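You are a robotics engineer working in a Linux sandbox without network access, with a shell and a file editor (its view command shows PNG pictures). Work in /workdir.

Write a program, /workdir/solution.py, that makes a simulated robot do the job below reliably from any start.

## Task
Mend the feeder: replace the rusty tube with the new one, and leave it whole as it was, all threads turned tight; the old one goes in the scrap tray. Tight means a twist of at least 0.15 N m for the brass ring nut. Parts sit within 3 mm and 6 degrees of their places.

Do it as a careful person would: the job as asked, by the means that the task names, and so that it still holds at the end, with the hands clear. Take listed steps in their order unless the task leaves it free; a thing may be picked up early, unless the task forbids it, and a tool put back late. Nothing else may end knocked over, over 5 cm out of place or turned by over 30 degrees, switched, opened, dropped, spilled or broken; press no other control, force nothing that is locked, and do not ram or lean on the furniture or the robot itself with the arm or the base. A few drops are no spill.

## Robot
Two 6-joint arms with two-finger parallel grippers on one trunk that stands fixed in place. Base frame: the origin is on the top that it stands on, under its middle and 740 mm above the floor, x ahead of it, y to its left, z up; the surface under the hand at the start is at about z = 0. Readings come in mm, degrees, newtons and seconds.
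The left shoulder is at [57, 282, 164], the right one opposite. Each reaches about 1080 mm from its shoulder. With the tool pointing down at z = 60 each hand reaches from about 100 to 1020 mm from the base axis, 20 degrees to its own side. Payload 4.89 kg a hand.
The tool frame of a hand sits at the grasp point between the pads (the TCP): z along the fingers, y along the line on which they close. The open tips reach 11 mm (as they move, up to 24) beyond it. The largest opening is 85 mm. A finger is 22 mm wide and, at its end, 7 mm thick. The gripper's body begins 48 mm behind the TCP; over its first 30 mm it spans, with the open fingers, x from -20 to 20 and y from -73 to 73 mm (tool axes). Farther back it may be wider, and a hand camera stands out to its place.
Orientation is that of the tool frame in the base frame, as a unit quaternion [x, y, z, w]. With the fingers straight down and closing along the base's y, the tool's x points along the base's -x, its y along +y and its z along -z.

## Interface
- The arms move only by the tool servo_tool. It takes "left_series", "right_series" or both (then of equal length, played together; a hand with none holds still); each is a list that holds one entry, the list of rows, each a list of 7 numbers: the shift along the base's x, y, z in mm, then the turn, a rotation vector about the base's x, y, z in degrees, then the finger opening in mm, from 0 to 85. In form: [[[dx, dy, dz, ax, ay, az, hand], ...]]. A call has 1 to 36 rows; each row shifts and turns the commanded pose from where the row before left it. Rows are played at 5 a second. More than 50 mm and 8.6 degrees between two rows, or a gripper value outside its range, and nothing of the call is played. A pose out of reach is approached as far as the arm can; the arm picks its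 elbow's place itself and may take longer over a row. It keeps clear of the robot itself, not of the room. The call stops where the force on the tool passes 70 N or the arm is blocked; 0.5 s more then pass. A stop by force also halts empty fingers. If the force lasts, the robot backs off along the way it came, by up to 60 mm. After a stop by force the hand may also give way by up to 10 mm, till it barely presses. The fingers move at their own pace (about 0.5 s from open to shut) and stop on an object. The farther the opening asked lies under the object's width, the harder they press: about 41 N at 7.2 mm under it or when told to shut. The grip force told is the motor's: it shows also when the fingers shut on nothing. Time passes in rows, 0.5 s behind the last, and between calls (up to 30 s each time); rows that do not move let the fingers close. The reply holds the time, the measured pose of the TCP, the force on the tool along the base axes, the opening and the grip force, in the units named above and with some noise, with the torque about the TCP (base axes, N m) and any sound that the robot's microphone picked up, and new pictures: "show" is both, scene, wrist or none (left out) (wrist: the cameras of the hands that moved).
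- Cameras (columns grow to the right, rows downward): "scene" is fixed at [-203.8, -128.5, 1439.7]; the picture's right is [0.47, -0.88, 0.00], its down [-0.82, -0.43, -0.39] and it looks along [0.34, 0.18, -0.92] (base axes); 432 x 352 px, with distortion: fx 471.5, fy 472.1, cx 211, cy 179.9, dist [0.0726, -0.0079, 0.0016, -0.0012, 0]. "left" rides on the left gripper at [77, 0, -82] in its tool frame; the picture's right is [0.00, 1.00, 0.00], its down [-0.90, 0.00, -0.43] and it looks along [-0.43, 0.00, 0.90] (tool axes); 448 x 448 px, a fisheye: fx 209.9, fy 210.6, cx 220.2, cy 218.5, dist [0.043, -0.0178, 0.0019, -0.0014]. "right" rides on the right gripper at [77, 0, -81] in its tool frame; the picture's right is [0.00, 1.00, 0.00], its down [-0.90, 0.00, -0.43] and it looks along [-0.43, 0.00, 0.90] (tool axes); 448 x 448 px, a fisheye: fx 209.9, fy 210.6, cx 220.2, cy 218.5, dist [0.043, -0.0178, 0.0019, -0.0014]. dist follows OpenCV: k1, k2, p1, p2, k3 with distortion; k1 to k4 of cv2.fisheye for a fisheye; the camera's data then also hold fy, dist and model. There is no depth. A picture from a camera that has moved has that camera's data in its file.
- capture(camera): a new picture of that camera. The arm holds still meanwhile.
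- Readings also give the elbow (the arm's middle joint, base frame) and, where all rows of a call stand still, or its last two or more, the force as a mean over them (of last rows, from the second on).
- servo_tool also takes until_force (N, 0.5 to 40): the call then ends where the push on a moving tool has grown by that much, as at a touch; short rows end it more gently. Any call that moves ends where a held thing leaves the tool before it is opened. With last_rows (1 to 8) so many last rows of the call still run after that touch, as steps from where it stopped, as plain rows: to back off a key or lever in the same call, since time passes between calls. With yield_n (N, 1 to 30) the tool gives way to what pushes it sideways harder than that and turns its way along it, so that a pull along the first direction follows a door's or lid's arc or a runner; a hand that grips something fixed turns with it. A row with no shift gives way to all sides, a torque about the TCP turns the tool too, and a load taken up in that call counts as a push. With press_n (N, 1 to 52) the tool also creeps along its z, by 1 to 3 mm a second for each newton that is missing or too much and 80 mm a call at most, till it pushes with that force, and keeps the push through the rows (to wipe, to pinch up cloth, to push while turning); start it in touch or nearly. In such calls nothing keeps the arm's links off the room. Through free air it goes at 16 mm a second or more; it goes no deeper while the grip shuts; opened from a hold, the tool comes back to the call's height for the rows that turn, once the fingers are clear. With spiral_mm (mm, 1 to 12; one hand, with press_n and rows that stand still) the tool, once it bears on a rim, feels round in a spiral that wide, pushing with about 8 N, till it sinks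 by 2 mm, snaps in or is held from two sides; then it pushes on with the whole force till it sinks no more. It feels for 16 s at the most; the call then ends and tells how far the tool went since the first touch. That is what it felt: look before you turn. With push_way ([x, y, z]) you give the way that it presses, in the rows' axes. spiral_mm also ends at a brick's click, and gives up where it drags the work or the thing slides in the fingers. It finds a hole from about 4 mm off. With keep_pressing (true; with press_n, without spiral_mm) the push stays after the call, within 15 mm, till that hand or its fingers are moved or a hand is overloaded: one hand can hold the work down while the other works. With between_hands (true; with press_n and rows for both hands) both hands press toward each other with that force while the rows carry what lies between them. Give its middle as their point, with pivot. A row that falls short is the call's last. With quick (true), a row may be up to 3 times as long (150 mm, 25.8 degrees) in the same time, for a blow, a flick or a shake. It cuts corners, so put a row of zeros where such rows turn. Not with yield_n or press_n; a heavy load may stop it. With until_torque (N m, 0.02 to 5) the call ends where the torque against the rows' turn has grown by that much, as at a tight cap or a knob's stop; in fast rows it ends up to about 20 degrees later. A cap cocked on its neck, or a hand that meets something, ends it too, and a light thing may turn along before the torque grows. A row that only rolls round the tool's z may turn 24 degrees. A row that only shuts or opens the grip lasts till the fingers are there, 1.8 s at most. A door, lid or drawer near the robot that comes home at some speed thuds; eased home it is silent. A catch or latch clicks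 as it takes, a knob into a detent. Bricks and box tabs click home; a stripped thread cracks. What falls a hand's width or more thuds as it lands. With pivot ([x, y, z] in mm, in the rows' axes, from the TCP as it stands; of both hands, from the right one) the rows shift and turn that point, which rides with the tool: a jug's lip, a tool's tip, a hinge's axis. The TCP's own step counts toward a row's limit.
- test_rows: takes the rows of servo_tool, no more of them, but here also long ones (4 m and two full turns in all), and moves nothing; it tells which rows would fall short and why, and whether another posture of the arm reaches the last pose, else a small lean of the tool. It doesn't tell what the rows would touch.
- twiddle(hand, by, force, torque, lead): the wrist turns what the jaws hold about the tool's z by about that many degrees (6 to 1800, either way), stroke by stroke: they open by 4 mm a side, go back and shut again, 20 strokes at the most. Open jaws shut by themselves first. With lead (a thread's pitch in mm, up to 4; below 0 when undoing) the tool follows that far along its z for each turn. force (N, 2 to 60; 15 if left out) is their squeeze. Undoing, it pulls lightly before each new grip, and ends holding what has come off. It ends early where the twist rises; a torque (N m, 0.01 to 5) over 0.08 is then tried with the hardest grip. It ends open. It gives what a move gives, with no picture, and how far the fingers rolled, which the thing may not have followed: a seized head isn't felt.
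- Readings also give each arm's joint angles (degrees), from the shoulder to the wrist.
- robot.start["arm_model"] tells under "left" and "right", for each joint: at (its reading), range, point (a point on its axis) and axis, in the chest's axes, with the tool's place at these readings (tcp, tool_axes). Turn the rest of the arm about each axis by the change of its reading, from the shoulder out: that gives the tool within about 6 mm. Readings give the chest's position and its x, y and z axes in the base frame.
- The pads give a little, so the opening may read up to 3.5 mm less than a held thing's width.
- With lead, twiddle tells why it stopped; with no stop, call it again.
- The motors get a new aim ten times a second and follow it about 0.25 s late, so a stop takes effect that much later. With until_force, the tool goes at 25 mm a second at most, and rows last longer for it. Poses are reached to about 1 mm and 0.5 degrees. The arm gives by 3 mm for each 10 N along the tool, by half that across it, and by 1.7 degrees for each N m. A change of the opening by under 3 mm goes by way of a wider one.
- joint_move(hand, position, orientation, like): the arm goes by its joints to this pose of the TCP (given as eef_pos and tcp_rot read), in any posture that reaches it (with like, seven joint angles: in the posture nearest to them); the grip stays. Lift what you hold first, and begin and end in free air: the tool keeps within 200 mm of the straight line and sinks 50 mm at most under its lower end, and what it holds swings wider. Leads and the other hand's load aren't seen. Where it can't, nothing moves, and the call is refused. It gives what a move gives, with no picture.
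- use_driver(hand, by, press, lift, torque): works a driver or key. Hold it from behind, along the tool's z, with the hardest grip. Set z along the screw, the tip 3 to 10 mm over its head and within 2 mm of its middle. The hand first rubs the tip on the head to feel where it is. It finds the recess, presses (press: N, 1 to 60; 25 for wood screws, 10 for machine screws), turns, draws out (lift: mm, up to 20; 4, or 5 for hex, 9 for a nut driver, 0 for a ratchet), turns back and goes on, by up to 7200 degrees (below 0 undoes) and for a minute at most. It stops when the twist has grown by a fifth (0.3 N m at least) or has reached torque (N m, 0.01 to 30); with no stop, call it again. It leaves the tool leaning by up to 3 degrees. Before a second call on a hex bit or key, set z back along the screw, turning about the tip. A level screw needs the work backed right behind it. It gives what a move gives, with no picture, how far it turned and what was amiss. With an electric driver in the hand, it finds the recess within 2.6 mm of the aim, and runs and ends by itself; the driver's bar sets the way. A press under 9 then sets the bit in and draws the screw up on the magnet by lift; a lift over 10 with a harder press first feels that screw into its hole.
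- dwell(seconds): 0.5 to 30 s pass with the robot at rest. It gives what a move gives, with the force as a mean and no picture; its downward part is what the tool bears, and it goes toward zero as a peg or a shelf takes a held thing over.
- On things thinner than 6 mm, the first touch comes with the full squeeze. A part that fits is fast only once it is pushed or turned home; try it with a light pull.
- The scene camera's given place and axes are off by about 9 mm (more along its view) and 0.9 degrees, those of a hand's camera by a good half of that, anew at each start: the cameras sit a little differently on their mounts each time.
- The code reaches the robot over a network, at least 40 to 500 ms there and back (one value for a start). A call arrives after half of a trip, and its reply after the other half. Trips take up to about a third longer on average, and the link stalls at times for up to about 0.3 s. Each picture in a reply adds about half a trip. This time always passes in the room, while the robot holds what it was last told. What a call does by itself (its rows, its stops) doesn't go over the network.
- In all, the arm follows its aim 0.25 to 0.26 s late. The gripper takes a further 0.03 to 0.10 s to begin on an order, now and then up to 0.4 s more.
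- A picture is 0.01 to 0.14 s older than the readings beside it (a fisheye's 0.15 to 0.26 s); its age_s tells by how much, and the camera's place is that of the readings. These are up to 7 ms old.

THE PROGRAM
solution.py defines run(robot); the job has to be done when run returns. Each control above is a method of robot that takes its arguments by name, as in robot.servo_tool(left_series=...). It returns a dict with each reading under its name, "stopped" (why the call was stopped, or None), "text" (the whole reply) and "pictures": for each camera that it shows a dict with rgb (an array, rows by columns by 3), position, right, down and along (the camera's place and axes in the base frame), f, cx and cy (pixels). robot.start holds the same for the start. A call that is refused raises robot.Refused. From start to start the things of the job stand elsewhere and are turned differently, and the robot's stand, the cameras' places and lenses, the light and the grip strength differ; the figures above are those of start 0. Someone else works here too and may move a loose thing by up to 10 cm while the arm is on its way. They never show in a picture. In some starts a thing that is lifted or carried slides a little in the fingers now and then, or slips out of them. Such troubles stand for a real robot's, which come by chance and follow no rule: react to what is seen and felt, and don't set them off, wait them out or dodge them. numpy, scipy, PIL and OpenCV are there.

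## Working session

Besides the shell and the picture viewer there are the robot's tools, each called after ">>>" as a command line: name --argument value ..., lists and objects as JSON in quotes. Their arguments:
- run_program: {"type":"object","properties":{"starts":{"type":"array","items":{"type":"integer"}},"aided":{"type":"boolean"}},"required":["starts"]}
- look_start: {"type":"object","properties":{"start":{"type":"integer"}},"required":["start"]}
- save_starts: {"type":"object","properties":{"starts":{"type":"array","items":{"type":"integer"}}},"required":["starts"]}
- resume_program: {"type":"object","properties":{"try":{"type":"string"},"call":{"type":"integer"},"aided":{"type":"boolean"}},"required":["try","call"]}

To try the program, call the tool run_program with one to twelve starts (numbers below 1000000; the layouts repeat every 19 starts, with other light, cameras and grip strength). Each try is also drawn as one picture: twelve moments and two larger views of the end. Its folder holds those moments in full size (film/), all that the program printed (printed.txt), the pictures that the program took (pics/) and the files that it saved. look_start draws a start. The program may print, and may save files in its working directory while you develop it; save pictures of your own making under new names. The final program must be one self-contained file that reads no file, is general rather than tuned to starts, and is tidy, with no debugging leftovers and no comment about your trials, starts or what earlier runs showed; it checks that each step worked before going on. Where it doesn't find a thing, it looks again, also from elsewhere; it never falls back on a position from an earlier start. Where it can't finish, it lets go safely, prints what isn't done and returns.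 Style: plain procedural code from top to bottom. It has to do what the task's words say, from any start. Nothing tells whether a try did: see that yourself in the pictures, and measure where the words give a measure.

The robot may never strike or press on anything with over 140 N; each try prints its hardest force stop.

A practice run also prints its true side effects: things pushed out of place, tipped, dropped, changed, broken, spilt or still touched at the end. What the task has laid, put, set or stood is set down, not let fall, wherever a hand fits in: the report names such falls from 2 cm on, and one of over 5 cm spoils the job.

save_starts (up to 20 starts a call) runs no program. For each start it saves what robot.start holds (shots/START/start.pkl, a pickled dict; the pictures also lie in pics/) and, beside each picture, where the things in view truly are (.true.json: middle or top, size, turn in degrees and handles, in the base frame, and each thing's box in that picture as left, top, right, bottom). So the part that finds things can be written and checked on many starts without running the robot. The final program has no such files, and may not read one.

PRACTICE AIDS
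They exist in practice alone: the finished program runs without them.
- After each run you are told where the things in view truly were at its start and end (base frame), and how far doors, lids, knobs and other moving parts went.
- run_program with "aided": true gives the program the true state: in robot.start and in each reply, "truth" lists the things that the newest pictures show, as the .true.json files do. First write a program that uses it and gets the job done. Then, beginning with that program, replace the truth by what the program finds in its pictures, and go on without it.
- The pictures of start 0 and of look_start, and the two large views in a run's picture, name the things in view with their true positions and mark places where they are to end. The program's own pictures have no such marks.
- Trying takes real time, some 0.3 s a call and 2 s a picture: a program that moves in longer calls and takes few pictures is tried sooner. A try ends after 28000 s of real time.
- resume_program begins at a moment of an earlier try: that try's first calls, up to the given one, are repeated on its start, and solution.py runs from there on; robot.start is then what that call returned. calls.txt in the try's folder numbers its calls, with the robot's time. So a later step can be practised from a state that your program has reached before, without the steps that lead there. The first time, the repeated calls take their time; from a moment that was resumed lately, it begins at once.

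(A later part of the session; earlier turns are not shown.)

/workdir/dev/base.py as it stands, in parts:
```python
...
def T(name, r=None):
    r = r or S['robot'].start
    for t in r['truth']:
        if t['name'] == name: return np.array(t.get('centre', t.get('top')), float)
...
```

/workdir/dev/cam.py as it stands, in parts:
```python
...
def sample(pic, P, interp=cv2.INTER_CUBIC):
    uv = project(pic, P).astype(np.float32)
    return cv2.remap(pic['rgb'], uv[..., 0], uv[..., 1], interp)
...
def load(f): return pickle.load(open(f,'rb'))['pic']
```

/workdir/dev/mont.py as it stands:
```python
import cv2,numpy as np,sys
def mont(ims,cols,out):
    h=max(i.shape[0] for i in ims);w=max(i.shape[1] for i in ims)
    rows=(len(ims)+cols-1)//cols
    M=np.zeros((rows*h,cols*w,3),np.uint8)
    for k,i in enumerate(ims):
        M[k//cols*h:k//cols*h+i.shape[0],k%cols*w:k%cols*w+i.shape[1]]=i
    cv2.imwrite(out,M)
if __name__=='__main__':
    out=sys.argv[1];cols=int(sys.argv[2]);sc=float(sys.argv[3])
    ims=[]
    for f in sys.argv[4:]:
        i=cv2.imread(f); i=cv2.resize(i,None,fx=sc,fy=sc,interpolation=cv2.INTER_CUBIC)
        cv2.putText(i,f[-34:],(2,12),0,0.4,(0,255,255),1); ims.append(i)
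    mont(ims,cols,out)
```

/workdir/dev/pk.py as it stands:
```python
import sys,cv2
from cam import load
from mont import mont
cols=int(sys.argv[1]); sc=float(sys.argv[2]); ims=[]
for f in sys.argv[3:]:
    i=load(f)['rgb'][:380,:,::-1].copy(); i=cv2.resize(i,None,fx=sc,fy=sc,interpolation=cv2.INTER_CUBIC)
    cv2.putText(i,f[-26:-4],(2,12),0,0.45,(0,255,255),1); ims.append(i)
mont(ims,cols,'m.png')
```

>>> run_program --starts '[20,21,22,23,25,27,29,30,32,34,36,49]' --aided true

```text
start 20: the program ran to its end; ended at 24 s after 17 calls; force stops 0; side effects: none; picture: runs/010_start20/film.png
truly, at the start (base frame, mm): new tube middle [156.0, 138.0, 69.0], turned -129.0 degrees; feeder roof middle [225.0, 20.0, 155.0], turned -90.0 degrees; red rain cap middle [225.0, 20.0, 178.0], turned -90.0 degrees; brass ring nut middle [225.0, 20.0, 206.0], turned -90.0 degrees; rusty tube middle [225.0, 20.0, 81.0], turned -90.0 degrees; scrap tray top [225.0, -158.0, 16.0], turned -90.0 degrees; leaflet middle [592.0, 426.0, 145.0], turned -90.0 degrees; nut feeder job board middle [421.0, 200.0, 11.0], turned -90.0 degrees
truly, at the end (base frame, mm): new tube middle [156.0, 138.0, 69.0], turned -129.0 degrees; feeder roof middle [225.0, 20.0, 155.0], turned -90.0 degrees; red rain cap middle [225.0, 20.0, 178.0], turned -90.0 degrees; brass ring nut middle [225.0, 20.0, 206.0], turned -90.0 degrees; rusty tube middle [225.0, 20.0, 81.0], turned -90.0 degrees; scrap tray top [225.0, -158.0, 16.0], turned -90.0 degrees; feeder foot middle [225.0, 20.0, 103.0], turned -90.0 degrees; nut feeder job board middle [421.0, 200.0, 11.0], turned -90.0 degrees; scrap tray middle [225.0, -158.0, 27.0], turned -90.0 degrees
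 t3 p 479.6 -396.4 651.3 e -0.4 -1.4 1.3 F 0.1 -0.7 -0.5 T 0.01 0 -0.02 g 85.2 0 J7 -15.5 
 t23 p 154 137.7 189.6 e -2 -0.3 -0.4 F -0.2 -0.4 -0.2 T -0.01 0 0 g 85.2 0 J7 -45.1

start 21: the program ran to its end; ended at 27 s after 17 calls; force stops 0; side effects: none; picture: runs/010_start21/film.png
truly, at the start (base frame, mm): new tube middle [207.0, 227.0, 69.0], turned 70.0 degrees; feeder roof middle [225.0, -30.0, 155.0], turned -90.0 degrees; red rain cap middle [225.0, -30.0, 178.0], turned -90.0 degrees; brass ring nut middle [225.0, -30.0, 206.0], turned -90.0 degrees; rusty tube middle [225.0, -30.0, 81.0], turned -90.0 degrees; scrap tray top [225.0, -208.0, 16.0], turned -90.0 degrees
truly, at the end (base frame, mm): new tube middle [207.0, 227.0, 69.0], turned 70.0 degrees; feeder roof middle [225.0, -30.0, 155.0], turned -90.0 degrees; red rain cap middle [225.0, -30.0, 178.0], turned -90.0 degrees; brass ring nut middle [225.0, -30.0, 206.0], turned -90.0 degrees; rusty tube middle [225.0, -30.0, 81.0], turned -90.0 degrees; scrap tray top [225.0, -208.0, 16.0], turned -90.0 degrees; nut feeder job board middle [421.0, 150.0, 11.0], turned -90.0 degrees; feeder foot middle [225.0, -30.0, 103.0], turned -90.0 degrees; leaflet middle [592.0, 376.0, 145.0], turned -90.0 degrees
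 t2 p 479.3 -394.8 647.9 e -0.7 0.2 -2.1 F 0.2 0 0.8 T -0.02 -0.02 -0.01 g 85.2 0 J7 -15.2 
 t26 p 205.8 227.1 191.8 e -1.2 0.1 1.8 F -0.4 0.1 0.4 T 0.01 -0.02 -0.04 g 85.0 0 J7 -70.8

start 22: the program ran to its end; ended at 21 s after 17 calls; force stops 0; side effects: none; picture: runs/010_start22/film.png
truly, at the start (base frame, mm): new tube middle [272.0, 240.0, 69.0], turned -30.0 degrees; feeder roof middle [225.0, 20.0, 155.0], turned -90.0 degrees; red rain cap middle [225.0, 20.0, 178.0], turned -90.0 degrees; brass ring nut middle [225.0, 20.0, 206.0], turned -90.0 degrees; rusty tube middle [225.0, 20.0, 81.0], turned -90.0 degrees; scrap tray top [225.0, -158.0, 16.0], turned -90.0 degrees; leaflet middle [592.0, 426.0, 145.0], turned -90.0 degrees; nut feeder job board middle [421.0, 200.0, 11.0], turned -90.0 degrees
truly, at the end (base frame, mm): new tube middle [272.0, 240.0, 69.0], turned -30.0 degrees; feeder roof middle [225.0, 20.0, 155.0], turned -90.0 degrees; red rain cap middle [225.0, 20.0, 178.0], turned -90.0 degrees; brass ring nut middle [225.0, 20.0, 206.0], turned -90.0 degrees; rusty tube middle [225.0, 20.0, 81.0], turned -90.0 degrees; scrap tray top [225.0, -158.0, 16.0], turned -90.0 degrees; nut feeder job board middle [421.0, 200.0, 11.0], turned -90.0 degrees; feeder foot middle [225.0, 20.0, 103.0], turned -90.0 degrees; leaflet middle [592.0, 426.0, 145.0], turned -90.0 degrees; scrap tray middle [225.0, -158.0, 27.0], turned -90.0 degrees
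 t2 p 478.6 -394.2 649.2 e -1.4 0.8 -0.8 F -0.1 0.4 0 T 0 0.01 0.03 g 85.4 0 J7 -15.3 
 t21 p 271.2 237.7 189.3 e -0.8 -2.3 -0.7 F 0.3 0.6 0.1 T 0 -0.01 -0.02 g 85.2 0 J7 -78.1

start 23: the program ran to its end; ended at 22 s after 17 calls; force stops 0; side effects: none; picture: runs/010_start23/film.png
truly, at the start (base frame, mm): new tube middle [171.0, 187.0, 69.0], turned -7.0 degrees; feeder roof middle [225.0, -30.0, 155.0], turned -90.0 degrees; red rain cap middle [225.0, -30.0, 178.0], turned -90.0 degrees; brass ring nut middle [225.0, -30.0, 206.0], turned -90.0 degrees; rusty tube middle [225.0, -30.0, 81.0], turned -90.0 degrees; scrap tray top [225.0, -208.0, 16.0], turned -90.0 degrees; leaflet middle [592.0, 376.0, 145.0], turned -90.0 degrees; nut feeder job board middle [421.0, 150.0, 11.0], turned -90.0 degrees
truly, at the end (base frame, mm): new tube middle [171.0, 187.0, 69.0], turned -7.0 degrees; feeder roof middle [225.0, -30.0, 155.0], turned -90.0 degrees; red rain cap middle [225.0, -30.0, 178.0], turned -90.0 degrees; brass ring nut middle [225.0, -30.0, 206.0], turned -90.0 degrees; rusty tube middle [225.0, -30.0, 81.0], turned -90.0 degrees; scrap tray top [225.0, -208.0, 16.0], turned -90.0 degrees; feeder foot middle [225.0, -30.0, 103.0], turned -90.0 degrees; nut feeder job board middle [421.0, 150.0, 11.0], turned -90.0 degrees; scrap tray middle [225.0, -208.0, 27.0], turned -90.0 degrees
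 t2 p 481.1 -394.4 648.9 e 1.1 0.6 -1.1 F 0.3 -0.1 -0.2 T 0.02 0 0.02 g 85.0 0 J7 -15.1 
 t22 p 170.8 186.5 189.6 e -0.2 -0.5 -0.4 F -0.3 0.3 0.1 T -0.03 -0.01 0 g 85.3 0 J7 -56.5

start 25: the program ran to its end; ended at 26 s after 17 calls; force stops 0; side effects: none; picture: runs/010_start25/film.png
truly, at the start (base frame, mm): new tube middle [275.0, 209.0, 69.0], turned -144.0 degrees; feeder roof middle [225.0, 20.0, 155.0], turned -90.0 degrees; red rain cap middle [225.0, 20.0, 178.0], turned -90.0 degrees; brass ring nut middle [225.0, 20.0, 206.0], turned -90.0 degrees; rusty tube middle [225.0, 20.0, 81.0], turned -90.0 degrees; scrap tray top [225.0, -158.0, 16.0], turned -90.0 degrees; leaflet middle [592.0, 426.0, 145.0], turned -90.0 degrees; nut feeder job board middle [421.0, 200.0, 11.0], turned -90.0 degrees
truly, at the end (base frame, mm): new tube middle [275.0, 209.0, 69.0], turned -144.0 degrees; feeder roof middle [225.0, 20.0, 155.0], turned -90.0 degrees; red rain cap middle [225.0, 20.0, 178.0], turned -90.0 degrees; brass ring nut middle [225.0, 20.0, 206.0], turned -90.0 degrees; rusty tube middle [225.0, 20.0, 81.0], turned -90.0 degrees; scrap tray top [225.0, -158.0, 16.0], turned -90.0 degrees; nut feeder job board middle [421.0, 200.0, 11.0], turned -90.0 degrees; feeder foot middle [225.0, 20.0, 103.0], turned -90.0 degrees; leaflet middle [592.0, 426.0, 145.0], turned -90.0 degrees; scrap tray middle [225.0, -158.0, 27.0], turned -90.0 degrees
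 t2 p 478.6 -394.1 653.7 e -1.4 0.9 3.7 F 0 0.1 0 T 0.01 -0.02 -0.01 g 85.0 0 J7 -15.2 
 t26 p 274.9 211.4 190.9 e -0.1 2.4 0.9 F -0.3 0.5 -0.6 T -0.03 -0.01 -0.03 g 85.0 0 J7 -72.5

start 27: the program ran to its end; ended at 22 s after 17 calls; force stops 0; side effects: none; picture: runs/010_start27/film.png
truly, at the start (base frame, mm): new tube middle [185.0, 227.0, 69.0], turned -21.0 degrees; feeder roof middle [225.0, 70.0, 155.0], turned -90.0 degrees; red rain cap middle [225.0, 70.0, 178.0], turned -90.0 degrees; brass ring nut middle [225.0, 70.0, 206.0], turned -90.0 degrees; rusty tube middle [225.0, 70.0, 81.0], turned -90.0 degrees; scrap tray top [225.0, -108.0, 16.0], turned -90.0 degrees; leaflet middle [592.0, 476.0, 145.0], turned -90.0 degrees; nut feeder job board middle [421.0, 250.0, 11.0], turned -90.0 degrees
truly, at the end (base frame, mm): new tube middle [185.0, 227.0, 69.0], turned -21.0 degrees; feeder roof middle [225.0, 70.0, 155.0], turned -90.0 degrees; red rain cap middle [225.0, 70.0, 178.0], turned -90.0 degrees; brass ring nut middle [225.0, 70.0, 206.0], turned -90.0 degrees; rusty tube middle [225.0, 70.0, 81.0], turned -90.0 degrees; scrap tray top [225.0, -108.0, 16.0], turned -90.0 degrees; feeder foot middle [225.0, 70.0, 103.0], turned -90.0 degrees; nut feeder job board middle [421.0, 250.0, 11.0], turned -90.0 degrees; scrap tray middle [225.0, -108.0, 27.0], turned -90.0 degrees
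 t3 p 479.2 -394.6 648.8 e -0.8 0.4 -1.2 F 0.1 0.1 0.5 T 0.01 -0.03 0.01 g 85.2 0 J7 -15.3 
 t22 p 184.3 227.2 189.2 e -0.7 0.2 -0.8 F -0.3 -0.7 0.5 T 0.02 -0.01 0.01 g 85.2 0 J7 -68.7

start 29: the program ran to its end; ended at 24 s after 17 calls; force stops 0; side effects: none; picture: runs/010_start29/film.png
truly, at the start (base frame, mm): new tube middle [229.0, 226.0, 69.0], turned 142.0 degrees; feeder roof middle [225.0, 20.0, 155.0], turned -90.0 degrees; red rain cap middle [225.0, 20.0, 178.0], turned -90.0 degrees; brass ring nut middle [225.0, 20.0, 206.0], turned -90.0 degrees; rusty tube middle [225.0, 20.0, 81.0], turned -90.0 degrees; scrap tray top [225.0, -158.0, 16.0], turned -90.0 degrees; leaflet middle [592.0, 426.0, 145.0], turned -90.0 degrees; nut feeder job board middle [421.0, 200.0, 11.0], turned -90.0 degrees
truly, at the end (base frame, mm): new tube middle [229.0, 226.0, 69.0], turned 142.0 degrees; feeder roof middle [225.0, 20.0, 155.0], turned -90.0 degrees; red rain cap middle [225.0, 20.0, 178.0], turned -90.0 degrees; brass ring nut middle [225.0, 20.0, 206.0], turned -90.0 degrees; rusty tube middle [225.0, 20.0, 81.0], turned -90.0 degrees; scrap tray top [225.0, -158.0, 16.0], turned -90.0 degrees; feeder foot middle [225.0, 20.0, 103.0], turned -90.0 degrees; nut feeder job board middle [421.0, 200.0, 11.0], turned -90.0 degrees; leaflet middle [592.0, 426.0, 145.0], turned -90.0 degrees; scrap tray middle [225.0, -158.0, 27.0], turned -90.0 degrees
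 t3 p 481.4 -396.5 649.3 e 1.4 -1.5 -0.7 F 0.1 -1.7 -0.8 T 0.02 0.01 -0.02 g 85.4 0 J7 -15.5 
 t23 p 228.4 226.2 190.3 e -0.6 0.2 0.3 F -0.4 -0.5 0.6 T 0 0.03 0.01 g 85.2 0 J7 -72.7

start 30: the program ran to its end; ended at 27 s after 17 calls; force stops 0; side effects: none; picture: runs/010_start30/film.png
truly, at the start (base frame, mm): new tube middle [124.0, 84.0, 27.0], turned -93.0 degrees; feeder roof middle [275.0, -130.0, 155.0], turned -90.0 degrees; red rain cap middle [275.0, -130.0, 178.0], turned -90.0 degrees; brass ring nut middle [275.0, -130.0, 206.0], turned -90.0 degrees; rusty tube middle [275.0, -130.0, 81.0], turned -90.0 degrees; scrap tray top [275.0, -308.0, 16.0], turned -90.0 degrees; nut feeder job board middle [471.0, 50.0, 11.0], turned -90.0 degrees; leaflet middle [642.0, 276.0, 145.0], turned -90.0 degrees; scrap tray middle [275.0, -308.0, 27.0], turned -90.0 degrees
truly, at the end (base frame, mm): new tube middle [124.0, 84.0, 27.0], turned -93.0 degrees; feeder roof middle [275.0, -130.0, 155.0], turned -90.0 degrees; red rain cap middle [275.0, -130.0, 178.0], turned -90.0 degrees; brass ring nut middle [275.0, -130.0, 206.0], turned -90.0 degrees; rusty tube middle [275.0, -130.0, 81.0], turned -90.0 degrees; scrap tray top [275.0, -308.0, 16.0], turned -90.0 degrees; feeder foot middle [275.0, -130.0, 103.0], turned -90.0 degrees; nut feeder job board middle [471.0, 50.0, 11.0], turned -90.0 degrees
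 t2 p 480.2 -396.6 649.1 e 0.2 -1.6 -0.9 F -0.8 0.3 0.2 T 0.01 0 0.02 g 85.0 0 J7 -15.4 
 t26 p 126 84.3 187.6 e 2 0.3 -2.4 F 0.6 0.5 -0.2 T 0 0.01 -0.01 g 85.0 0 J7 -34.2

start 32: the program ran to its end; ended at 27 s after 17 calls; force stops 0; side effects: none; picture: runs/010_start32/film.png
truly, at the start (base frame, mm): new tube middle [262.0, 222.0, 69.0], turned 50.0 degrees; feeder roof middle [225.0, 20.0, 155.0], turned -90.0 degrees; red rain cap middle [225.0, 20.0, 178.0], turned -90.0 degrees; brass ring nut middle [225.0, 20.0, 206.0], turned -90.0 degrees; rusty tube middle [225.0, 20.0, 81.0], turned -90.0 degrees; scrap tray top [225.0, -158.0, 16.0], turned -90.0 degrees; leaflet middle [592.0, 426.0, 145.0], turned -90.0 degrees; nut feeder job board middle [421.0, 200.0, 11.0], turned -90.0 degrees
truly, at the end (base frame, mm): new tube middle [262.0, 222.0, 69.0], turned 50.0 degrees; feeder roof middle [225.0, 20.0, 155.0], turned -90.0 degrees; red rain cap middle [225.0, 20.0, 178.0], turned -90.0 degrees; brass ring nut middle [225.0, 20.0, 206.0], turned -90.0 degrees; rusty tube middle [225.0, 20.0, 81.0], turned -90.0 degrees; scrap tray top [225.0, -158.0, 16.0], turned -90.0 degrees; nut feeder job board middle [421.0, 200.0, 11.0], turned -90.0 degrees; feeder foot middle [225.0, 20.0, 103.0], turned -90.0 degrees; leaflet middle [592.0, 426.0, 145.0], turned -90.0 degrees; scrap tray middle [225.0, -158.0, 27.0], turned -90.0 degrees
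 t2 p 477.8 -393.8 650.4 e -2.2 1.2 0.4 F 0 0.1 -0.6 T -0.07 -0.01 -0.02 g 85.4 0 J7 -15.2 
 t26 p 261.4 220.7 189.3 e -0.6 -1.3 -0.7 F 0.1 0 -0.1 T 0.01 -0.03 -0.02 g 84.9 0 J7 -73.6

start 34: the program ran to its end; ended at 21 s after 17 calls; force stops 0; side effects: none; picture: runs/010_start34/film.png
truly, at the start (base frame, mm): new tube middle [160.0, 154.0, 69.0], turned 95.0 degrees; feeder roof middle [225.0, 20.0, 155.0], turned -90.0 degrees; red rain cap middle [225.0, 20.0, 178.0], turned -90.0 degrees; brass ring nut middle [225.0, 20.0, 206.0], turned -90.0 degrees; rusty tube middle [225.0, 20.0, 81.0], turned -90.0 degrees; scrap tray top [225.0, -158.0, 16.0], turned -90.0 degrees
truly, at the end (base frame, mm): new tube middle [160.0, 154.0, 69.0], turned 95.0 degrees; feeder roof middle [225.0, 20.0, 155.0], turned -90.0 degrees; red rain cap middle [225.0, 20.0, 178.0], turned -90.0 degrees; brass ring nut middle [225.0, 20.0, 206.0], turned -90.0 degrees; rusty tube middle [225.0, 20.0, 81.0], turned -90.0 degrees; scrap tray top [225.0, -158.0, 16.0], turned -90.0 degrees; feeder foot middle [225.0, 20.0, 103.0], turned -90.0 degrees; nut feeder job board middle [421.0, 200.0, 11.0], turned -90.0 degrees; scrap tray middle [225.0, -158.0, 27.0], turned -90.0 degrees
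 t2 p 481 -395.2 651.9 e 1 -0.2 1.9 F -0.4 -0.1 0.1 T -0.01 -0.03 -0.02 g 85.0 0 J7 -15.2 
 t21 p 159.4 152.2 189.9 e -0.6 -1.8 -0.1 F -0.6 0 0.2 T -0.02 0 -0.02 g 85.1 0 J7 -48.4

start 36: the program ran to its end; ended at 21 s after 17 calls; force stops 0; side effects: none; picture: runs/010_start36/film.png
truly, at the start (base frame, mm): new tube middle [282.0, 166.0, 69.0], turned 174.0 degrees; feeder roof middle [225.0, 20.0, 155.0], turned -90.0 degrees; red rain cap middle [225.0, 20.0, 178.0], turned -90.0 degrees; brass ring nut middle [225.0, 20.0, 206.0], turned -90.0 degrees; rusty tube middle [225.0, 20.0, 81.0], turned -90.0 degrees; scrap tray top [225.0, -158.0, 16.0], turned -90.0 degrees; nut feeder job board middle [421.0, 200.0, 11.0], turned -90.0 degrees; leaflet middle [592.0, 426.0, 145.0], turned -90.0 degrees
truly, at the end (base frame, mm): new tube middle [282.0, 166.0, 69.0], turned 174.0 degrees; feeder roof middle [225.0, 20.0, 155.0], turned -90.0 degrees; red rain cap middle [225.0, 20.0, 178.0], turned -90.0 degrees; brass ring nut middle [225.0, 20.0, 206.0], turned -90.0 degrees; rusty tube middle [225.0, 20.0, 81.0], turned -90.0 degrees; scrap tray top [225.0, -158.0, 16.0], turned -90.0 degrees; feeder foot middle [225.0, 20.0, 103.0], turned -90.0 degrees; nut feeder job board middle [421.0, 200.0, 11.0], turned -90.0 degrees; scrap tray middle [225.0, -158.0, 27.0], turned -90.0 degrees; leaflet middle [592.0, 426.0, 145.0], turned -90.0 degrees
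 t3 p 480.4 -394.8 649.4 e 0.4 0.2 -0.6 F 0.5 0.1 -0.7 T 0.01 -0.01 0.02 g 85.1 0 J7 -15.2 
 t21 p 281.2 168.2 189.8 e -0.8 2.2 -0.2 F -0.3 0.1 0 T -0.01 -0.01 0 g 85.2 0 J7 -65.1

start 49: the program ran to its end; ended at 26 s after 17 calls; force stops 0; side effects: none; picture: runs/010_start49/film.png
truly, at the start (base frame, mm): new tube middle [124.0, 84.0, 27.0], turned -93.0 degrees; feeder roof middle [275.0, -130.0, 155.0], turned -90.0 degrees; red rain cap middle [275.0, -130.0, 178.0], turned -90.0 degrees; brass ring nut middle [275.0, -130.0, 206.0], turned -90.0 degrees; rusty tube middle [275.0, -130.0, 81.0], turned -90.0 degrees; scrap tray top [275.0, -308.0, 16.0], turned -90.0 degrees
truly, at the end (base frame, mm): new tube middle [124.0, 84.0, 27.0], turned -93.0 degrees; feeder roof middle [275.0, -130.0, 155.0], turned -90.0 degrees; red rain cap middle [275.0, -130.0, 178.0], turned -90.0 degrees; brass ring nut middle [275.0, -130.0, 206.0], turned -90.0 degrees; rusty tube middle [275.0, -130.0, 81.0], turned -90.0 degrees; scrap tray top [275.0, -308.0, 16.0], turned -90.0 degrees; feeder foot middle [275.0, -130.0, 103.0], turned -90.0 degrees; nut feeder job board middle [471.0, 50.0, 11.0], turned -90.0 degrees
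 t2 p 479.7 -395 649.1 e -0.3 0 -0.9 F 0.2 -0.2 -0.3 T 0 0.02 0.03 g 85.2 0 J7 -15.0 
 t25 p 124.1 83.7 190.7 e 0.1 -0.3 0.7 F 0.6 0.2 -0.2 T 0.02 0 0.01 g 85.1 0 J7 -33.9
```

```bash
cd /workdir/dev; python3 pk.py 6 0.7 ../runs/010_*/s0.pkl ../runs/010_*/t1.pkl
```

```text
(no output)
```

View /workdir/dev/m.png

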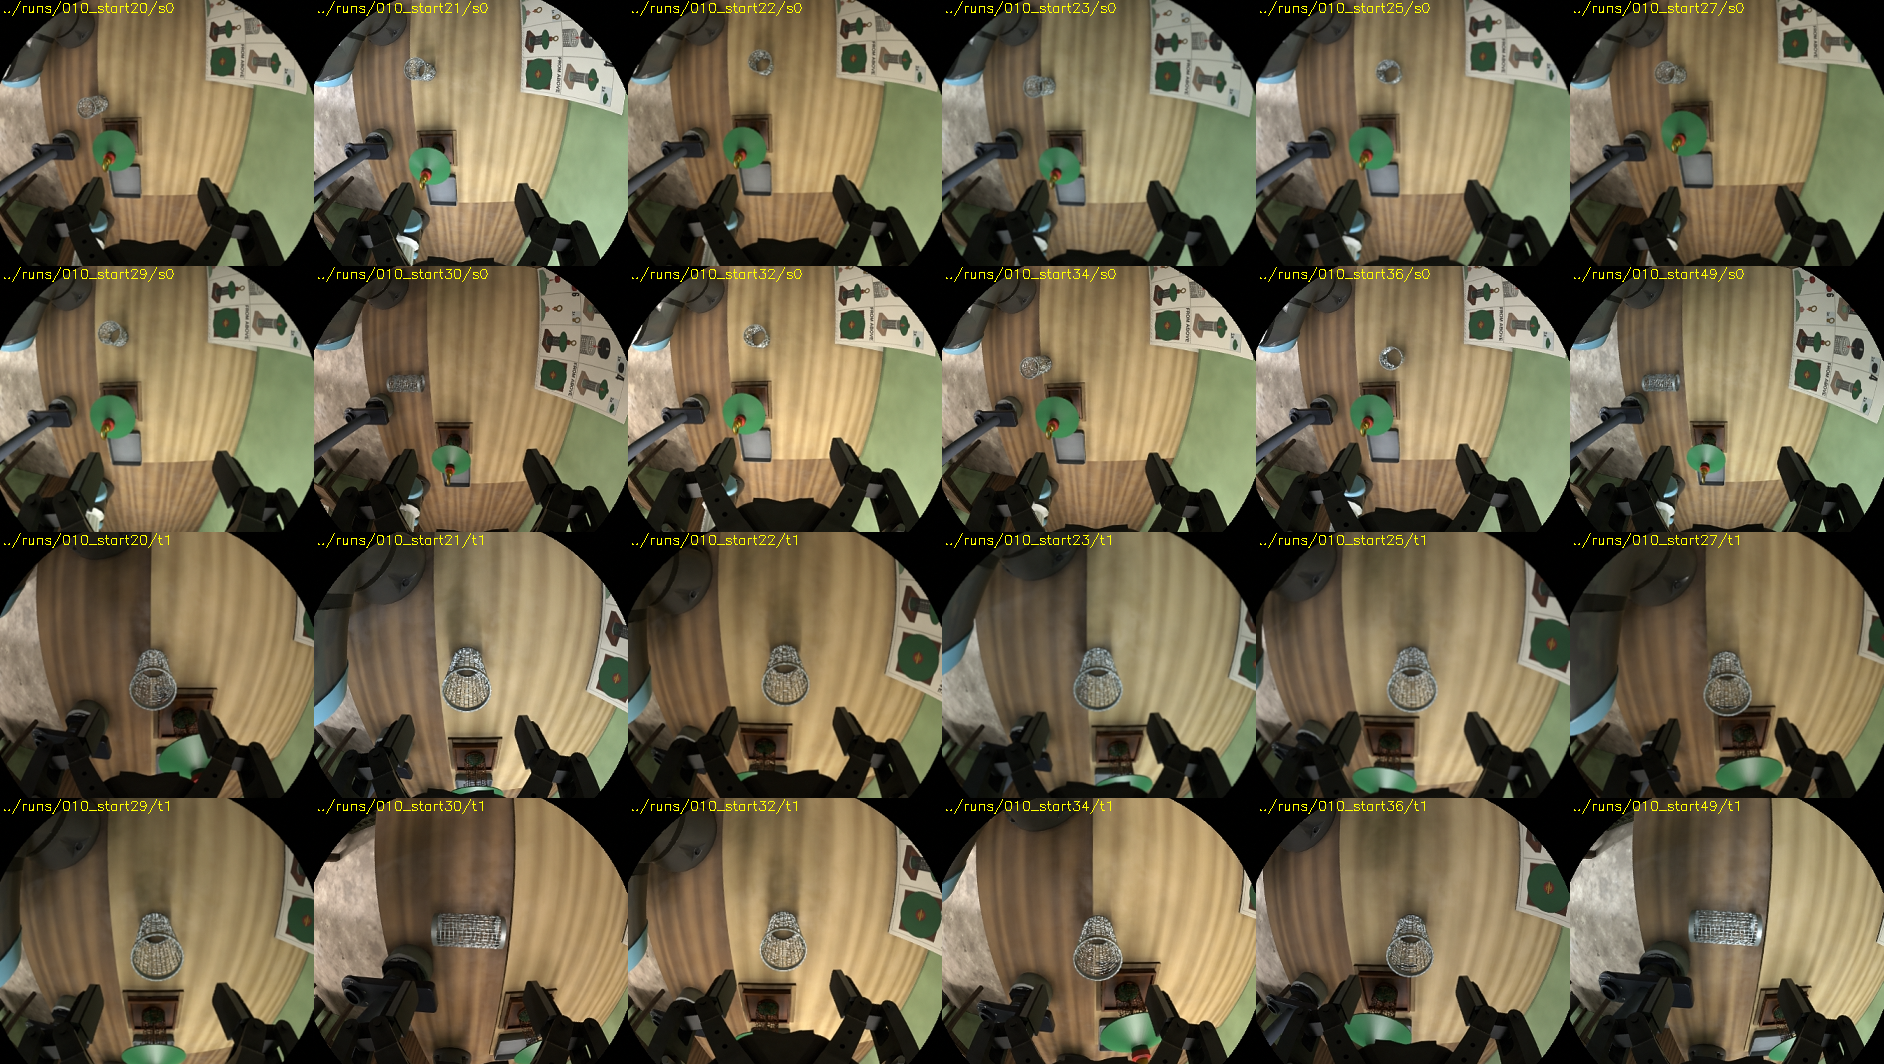

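```bash
cd /workdir/dev; cat > stats.py <<'E'
from cam import *
import glob
def ab(rgb):
    L=np.log(rgb.astype(float)+6); return np.stack([L[...,0]-L[...,1],L[...,1]-L[...,2],L.mean(-1)],-1)
def patch(pic,c,r0,r1):
    t=np.linspace(0,6.28,24)[:,None]; r=np.linspace(r0,r1,5)[None]
    P=np.stack([c[0]+r*np.cos(t),c[1]+r*np.sin(t),c[2]+0*r*t],-1)
    return np.median(ab(sample(pic,P)).reshape(-1,3),0)
for d in sorted(glob.glob('../runs/010_*'))+sorted(glob.glob('../runs/007_*')):
    D=pickle.load(open(d+'/s0.pkl','rb')); pic=D['pic']; T={t['name']:t.get('centre',t.get('top')) for t in D['truth']}
    f=T['feeder roof']; b=patch(pic,[f[0]+180,f[1]+100,12],0,70)
    s1=load(d+'/s1.pkl'); s4=load(d+'/s4.pkl')
    o=[b,patch(pic,[80,200,0],0,30)-b,patch(pic,[f[0],f[1],148],35,50)-b,patch(s1,[f[0],f[1]-190,16],0,25)-b,patch(pic,[740,f[1]-100,60],0,20)-b,patch(s4,[f[0],f[1],182],10,13)-b]
    print(d[-7:],' | '.join(' '.join('%5.2f'%v for v in x) for x in o))
E
echo "board | table | roof | tray | wall | cap"; python3 stats.py
```

```text
board | table | roof | tray | wall | cap
start20  0.15  0.33  4.99 |  0.07 -0.05 -0.35 | -0.79  0.13 -0.49 | -0.17 -0.32 -0.01 | -0.25  0.01 -0.10 |  0.10  0.16 -0.88
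start21  0.10  0.25  5.20 |  0.06 -0.05 -0.42 | -0.73  0.13 -0.46 | -0.16 -0.30 -0.08 | -0.24  0.01 -0.12 |  0.17  0.15 -1.04
start22  0.16  0.36  4.94 |  0.07 -0.04 -0.32 | -0.79  0.13 -0.46 | -0.16 -0.32  0.01 | -0.24  0.01 -0.07 |  0.07  0.18 -0.66
start23  0.08  0.26  5.00 |  0.06 -0.05 -0.35 | -0.72  0.12 -0.47 | -0.16 -0.30  0.02 | -0.24  0.01 -0.11 |  0.44  0.02 -0.74
start25  0.11  0.27  5.02 |  0.07 -0.05 -0.36 | -0.77  0.13 -0.49 | -0.16 -0.31 -0.06 | -0.24  0.01 -0.08 |  0.64  0.00 -0.68
start27  0.13  0.34  4.85 |  0.08 -0.05 -0.33 | -0.77  0.11 -0.47 | -0.16 -0.33  0.04 | -0.25  0.01 -0.05 |  0.17  0.09 -0.87
start29  0.12  0.33  5.01 |  0.07 -0.05 -0.26 | -0.76  0.12 -0.43 | -0.15 -0.31 -0.04 | -0.24  0.01 -0.07 |  0.73 -0.05 -0.90
start30  0.17  0.33  4.97 |  0.06 -0.06 -0.59 | -0.73  0.15 -0.47 | -0.16 -0.31 -0.08 | -0.24  0.03 -0.19 |  0.46  0.06 -0.93
start32  0.15  0.33  5.13 |  0.07 -0.04 -0.28 | -0.77  0.14 -0.43 | -0.15 -0.31  0.01 | -0.24  0.01 -0.09 |  0.08  0.17 -0.63
start34  0.15  0.33  5.04 |  0.07 -0.06 -0.36 | -0.76  0.13 -0.50 | -0.16 -0.32 -0.04 | -0.24  0.01 -0.06 |  0.35  0.10 -1.07
start36  0.12  0.27  5.06 |  0.07 -0.05 -0.34 | -0.77  0.13 -0.46 | -0.16 -0.31 -0.04 | -0.24  0.01 -0.06 |  0.19  0.16 -0.84
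start49  0.09  0.27  5.15 |  0.05 -0.05 -0.63 | -0.70  0.13 -0.47 | -0.16 -0.29 -0.14 | -0.24  0.03 -0.18 |  0.47  0.10 -0.86
_start0  0.08  0.30  5.41 | -0.01 -0.19 -0.25 | -0.72  0.13 -0.46 | -0.12 -0.30 -0.04 | -0.20 -0.01  0.01 |  0.13  0.18 -0.70
start14  0.14  0.31  5.23 |  0.06 -0.03 -0.30 | -0.78  0.14 -0.46 | -0.15 -0.30 -0.09 | -0.24 -0.01 -0.02 |  0.14  0.16 -0.88
_start5  0.14  0.33  5.08 |  0.08 -0.04 -0.29 | -0.79  0.13 -0.45 | -0.16 -0.31 -0.07 | -0.24 -0.01 -0.03 |  0.31  0.11 -0.99
_start9  0.07  0.23  5.00 |  0.06 -0.06 -0.53 | -0.73  0.14 -0.51 | -0.17 -0.30 -0.09 | -0.24  0.02 -0.13 |  0.39  0.12 -0.96
```

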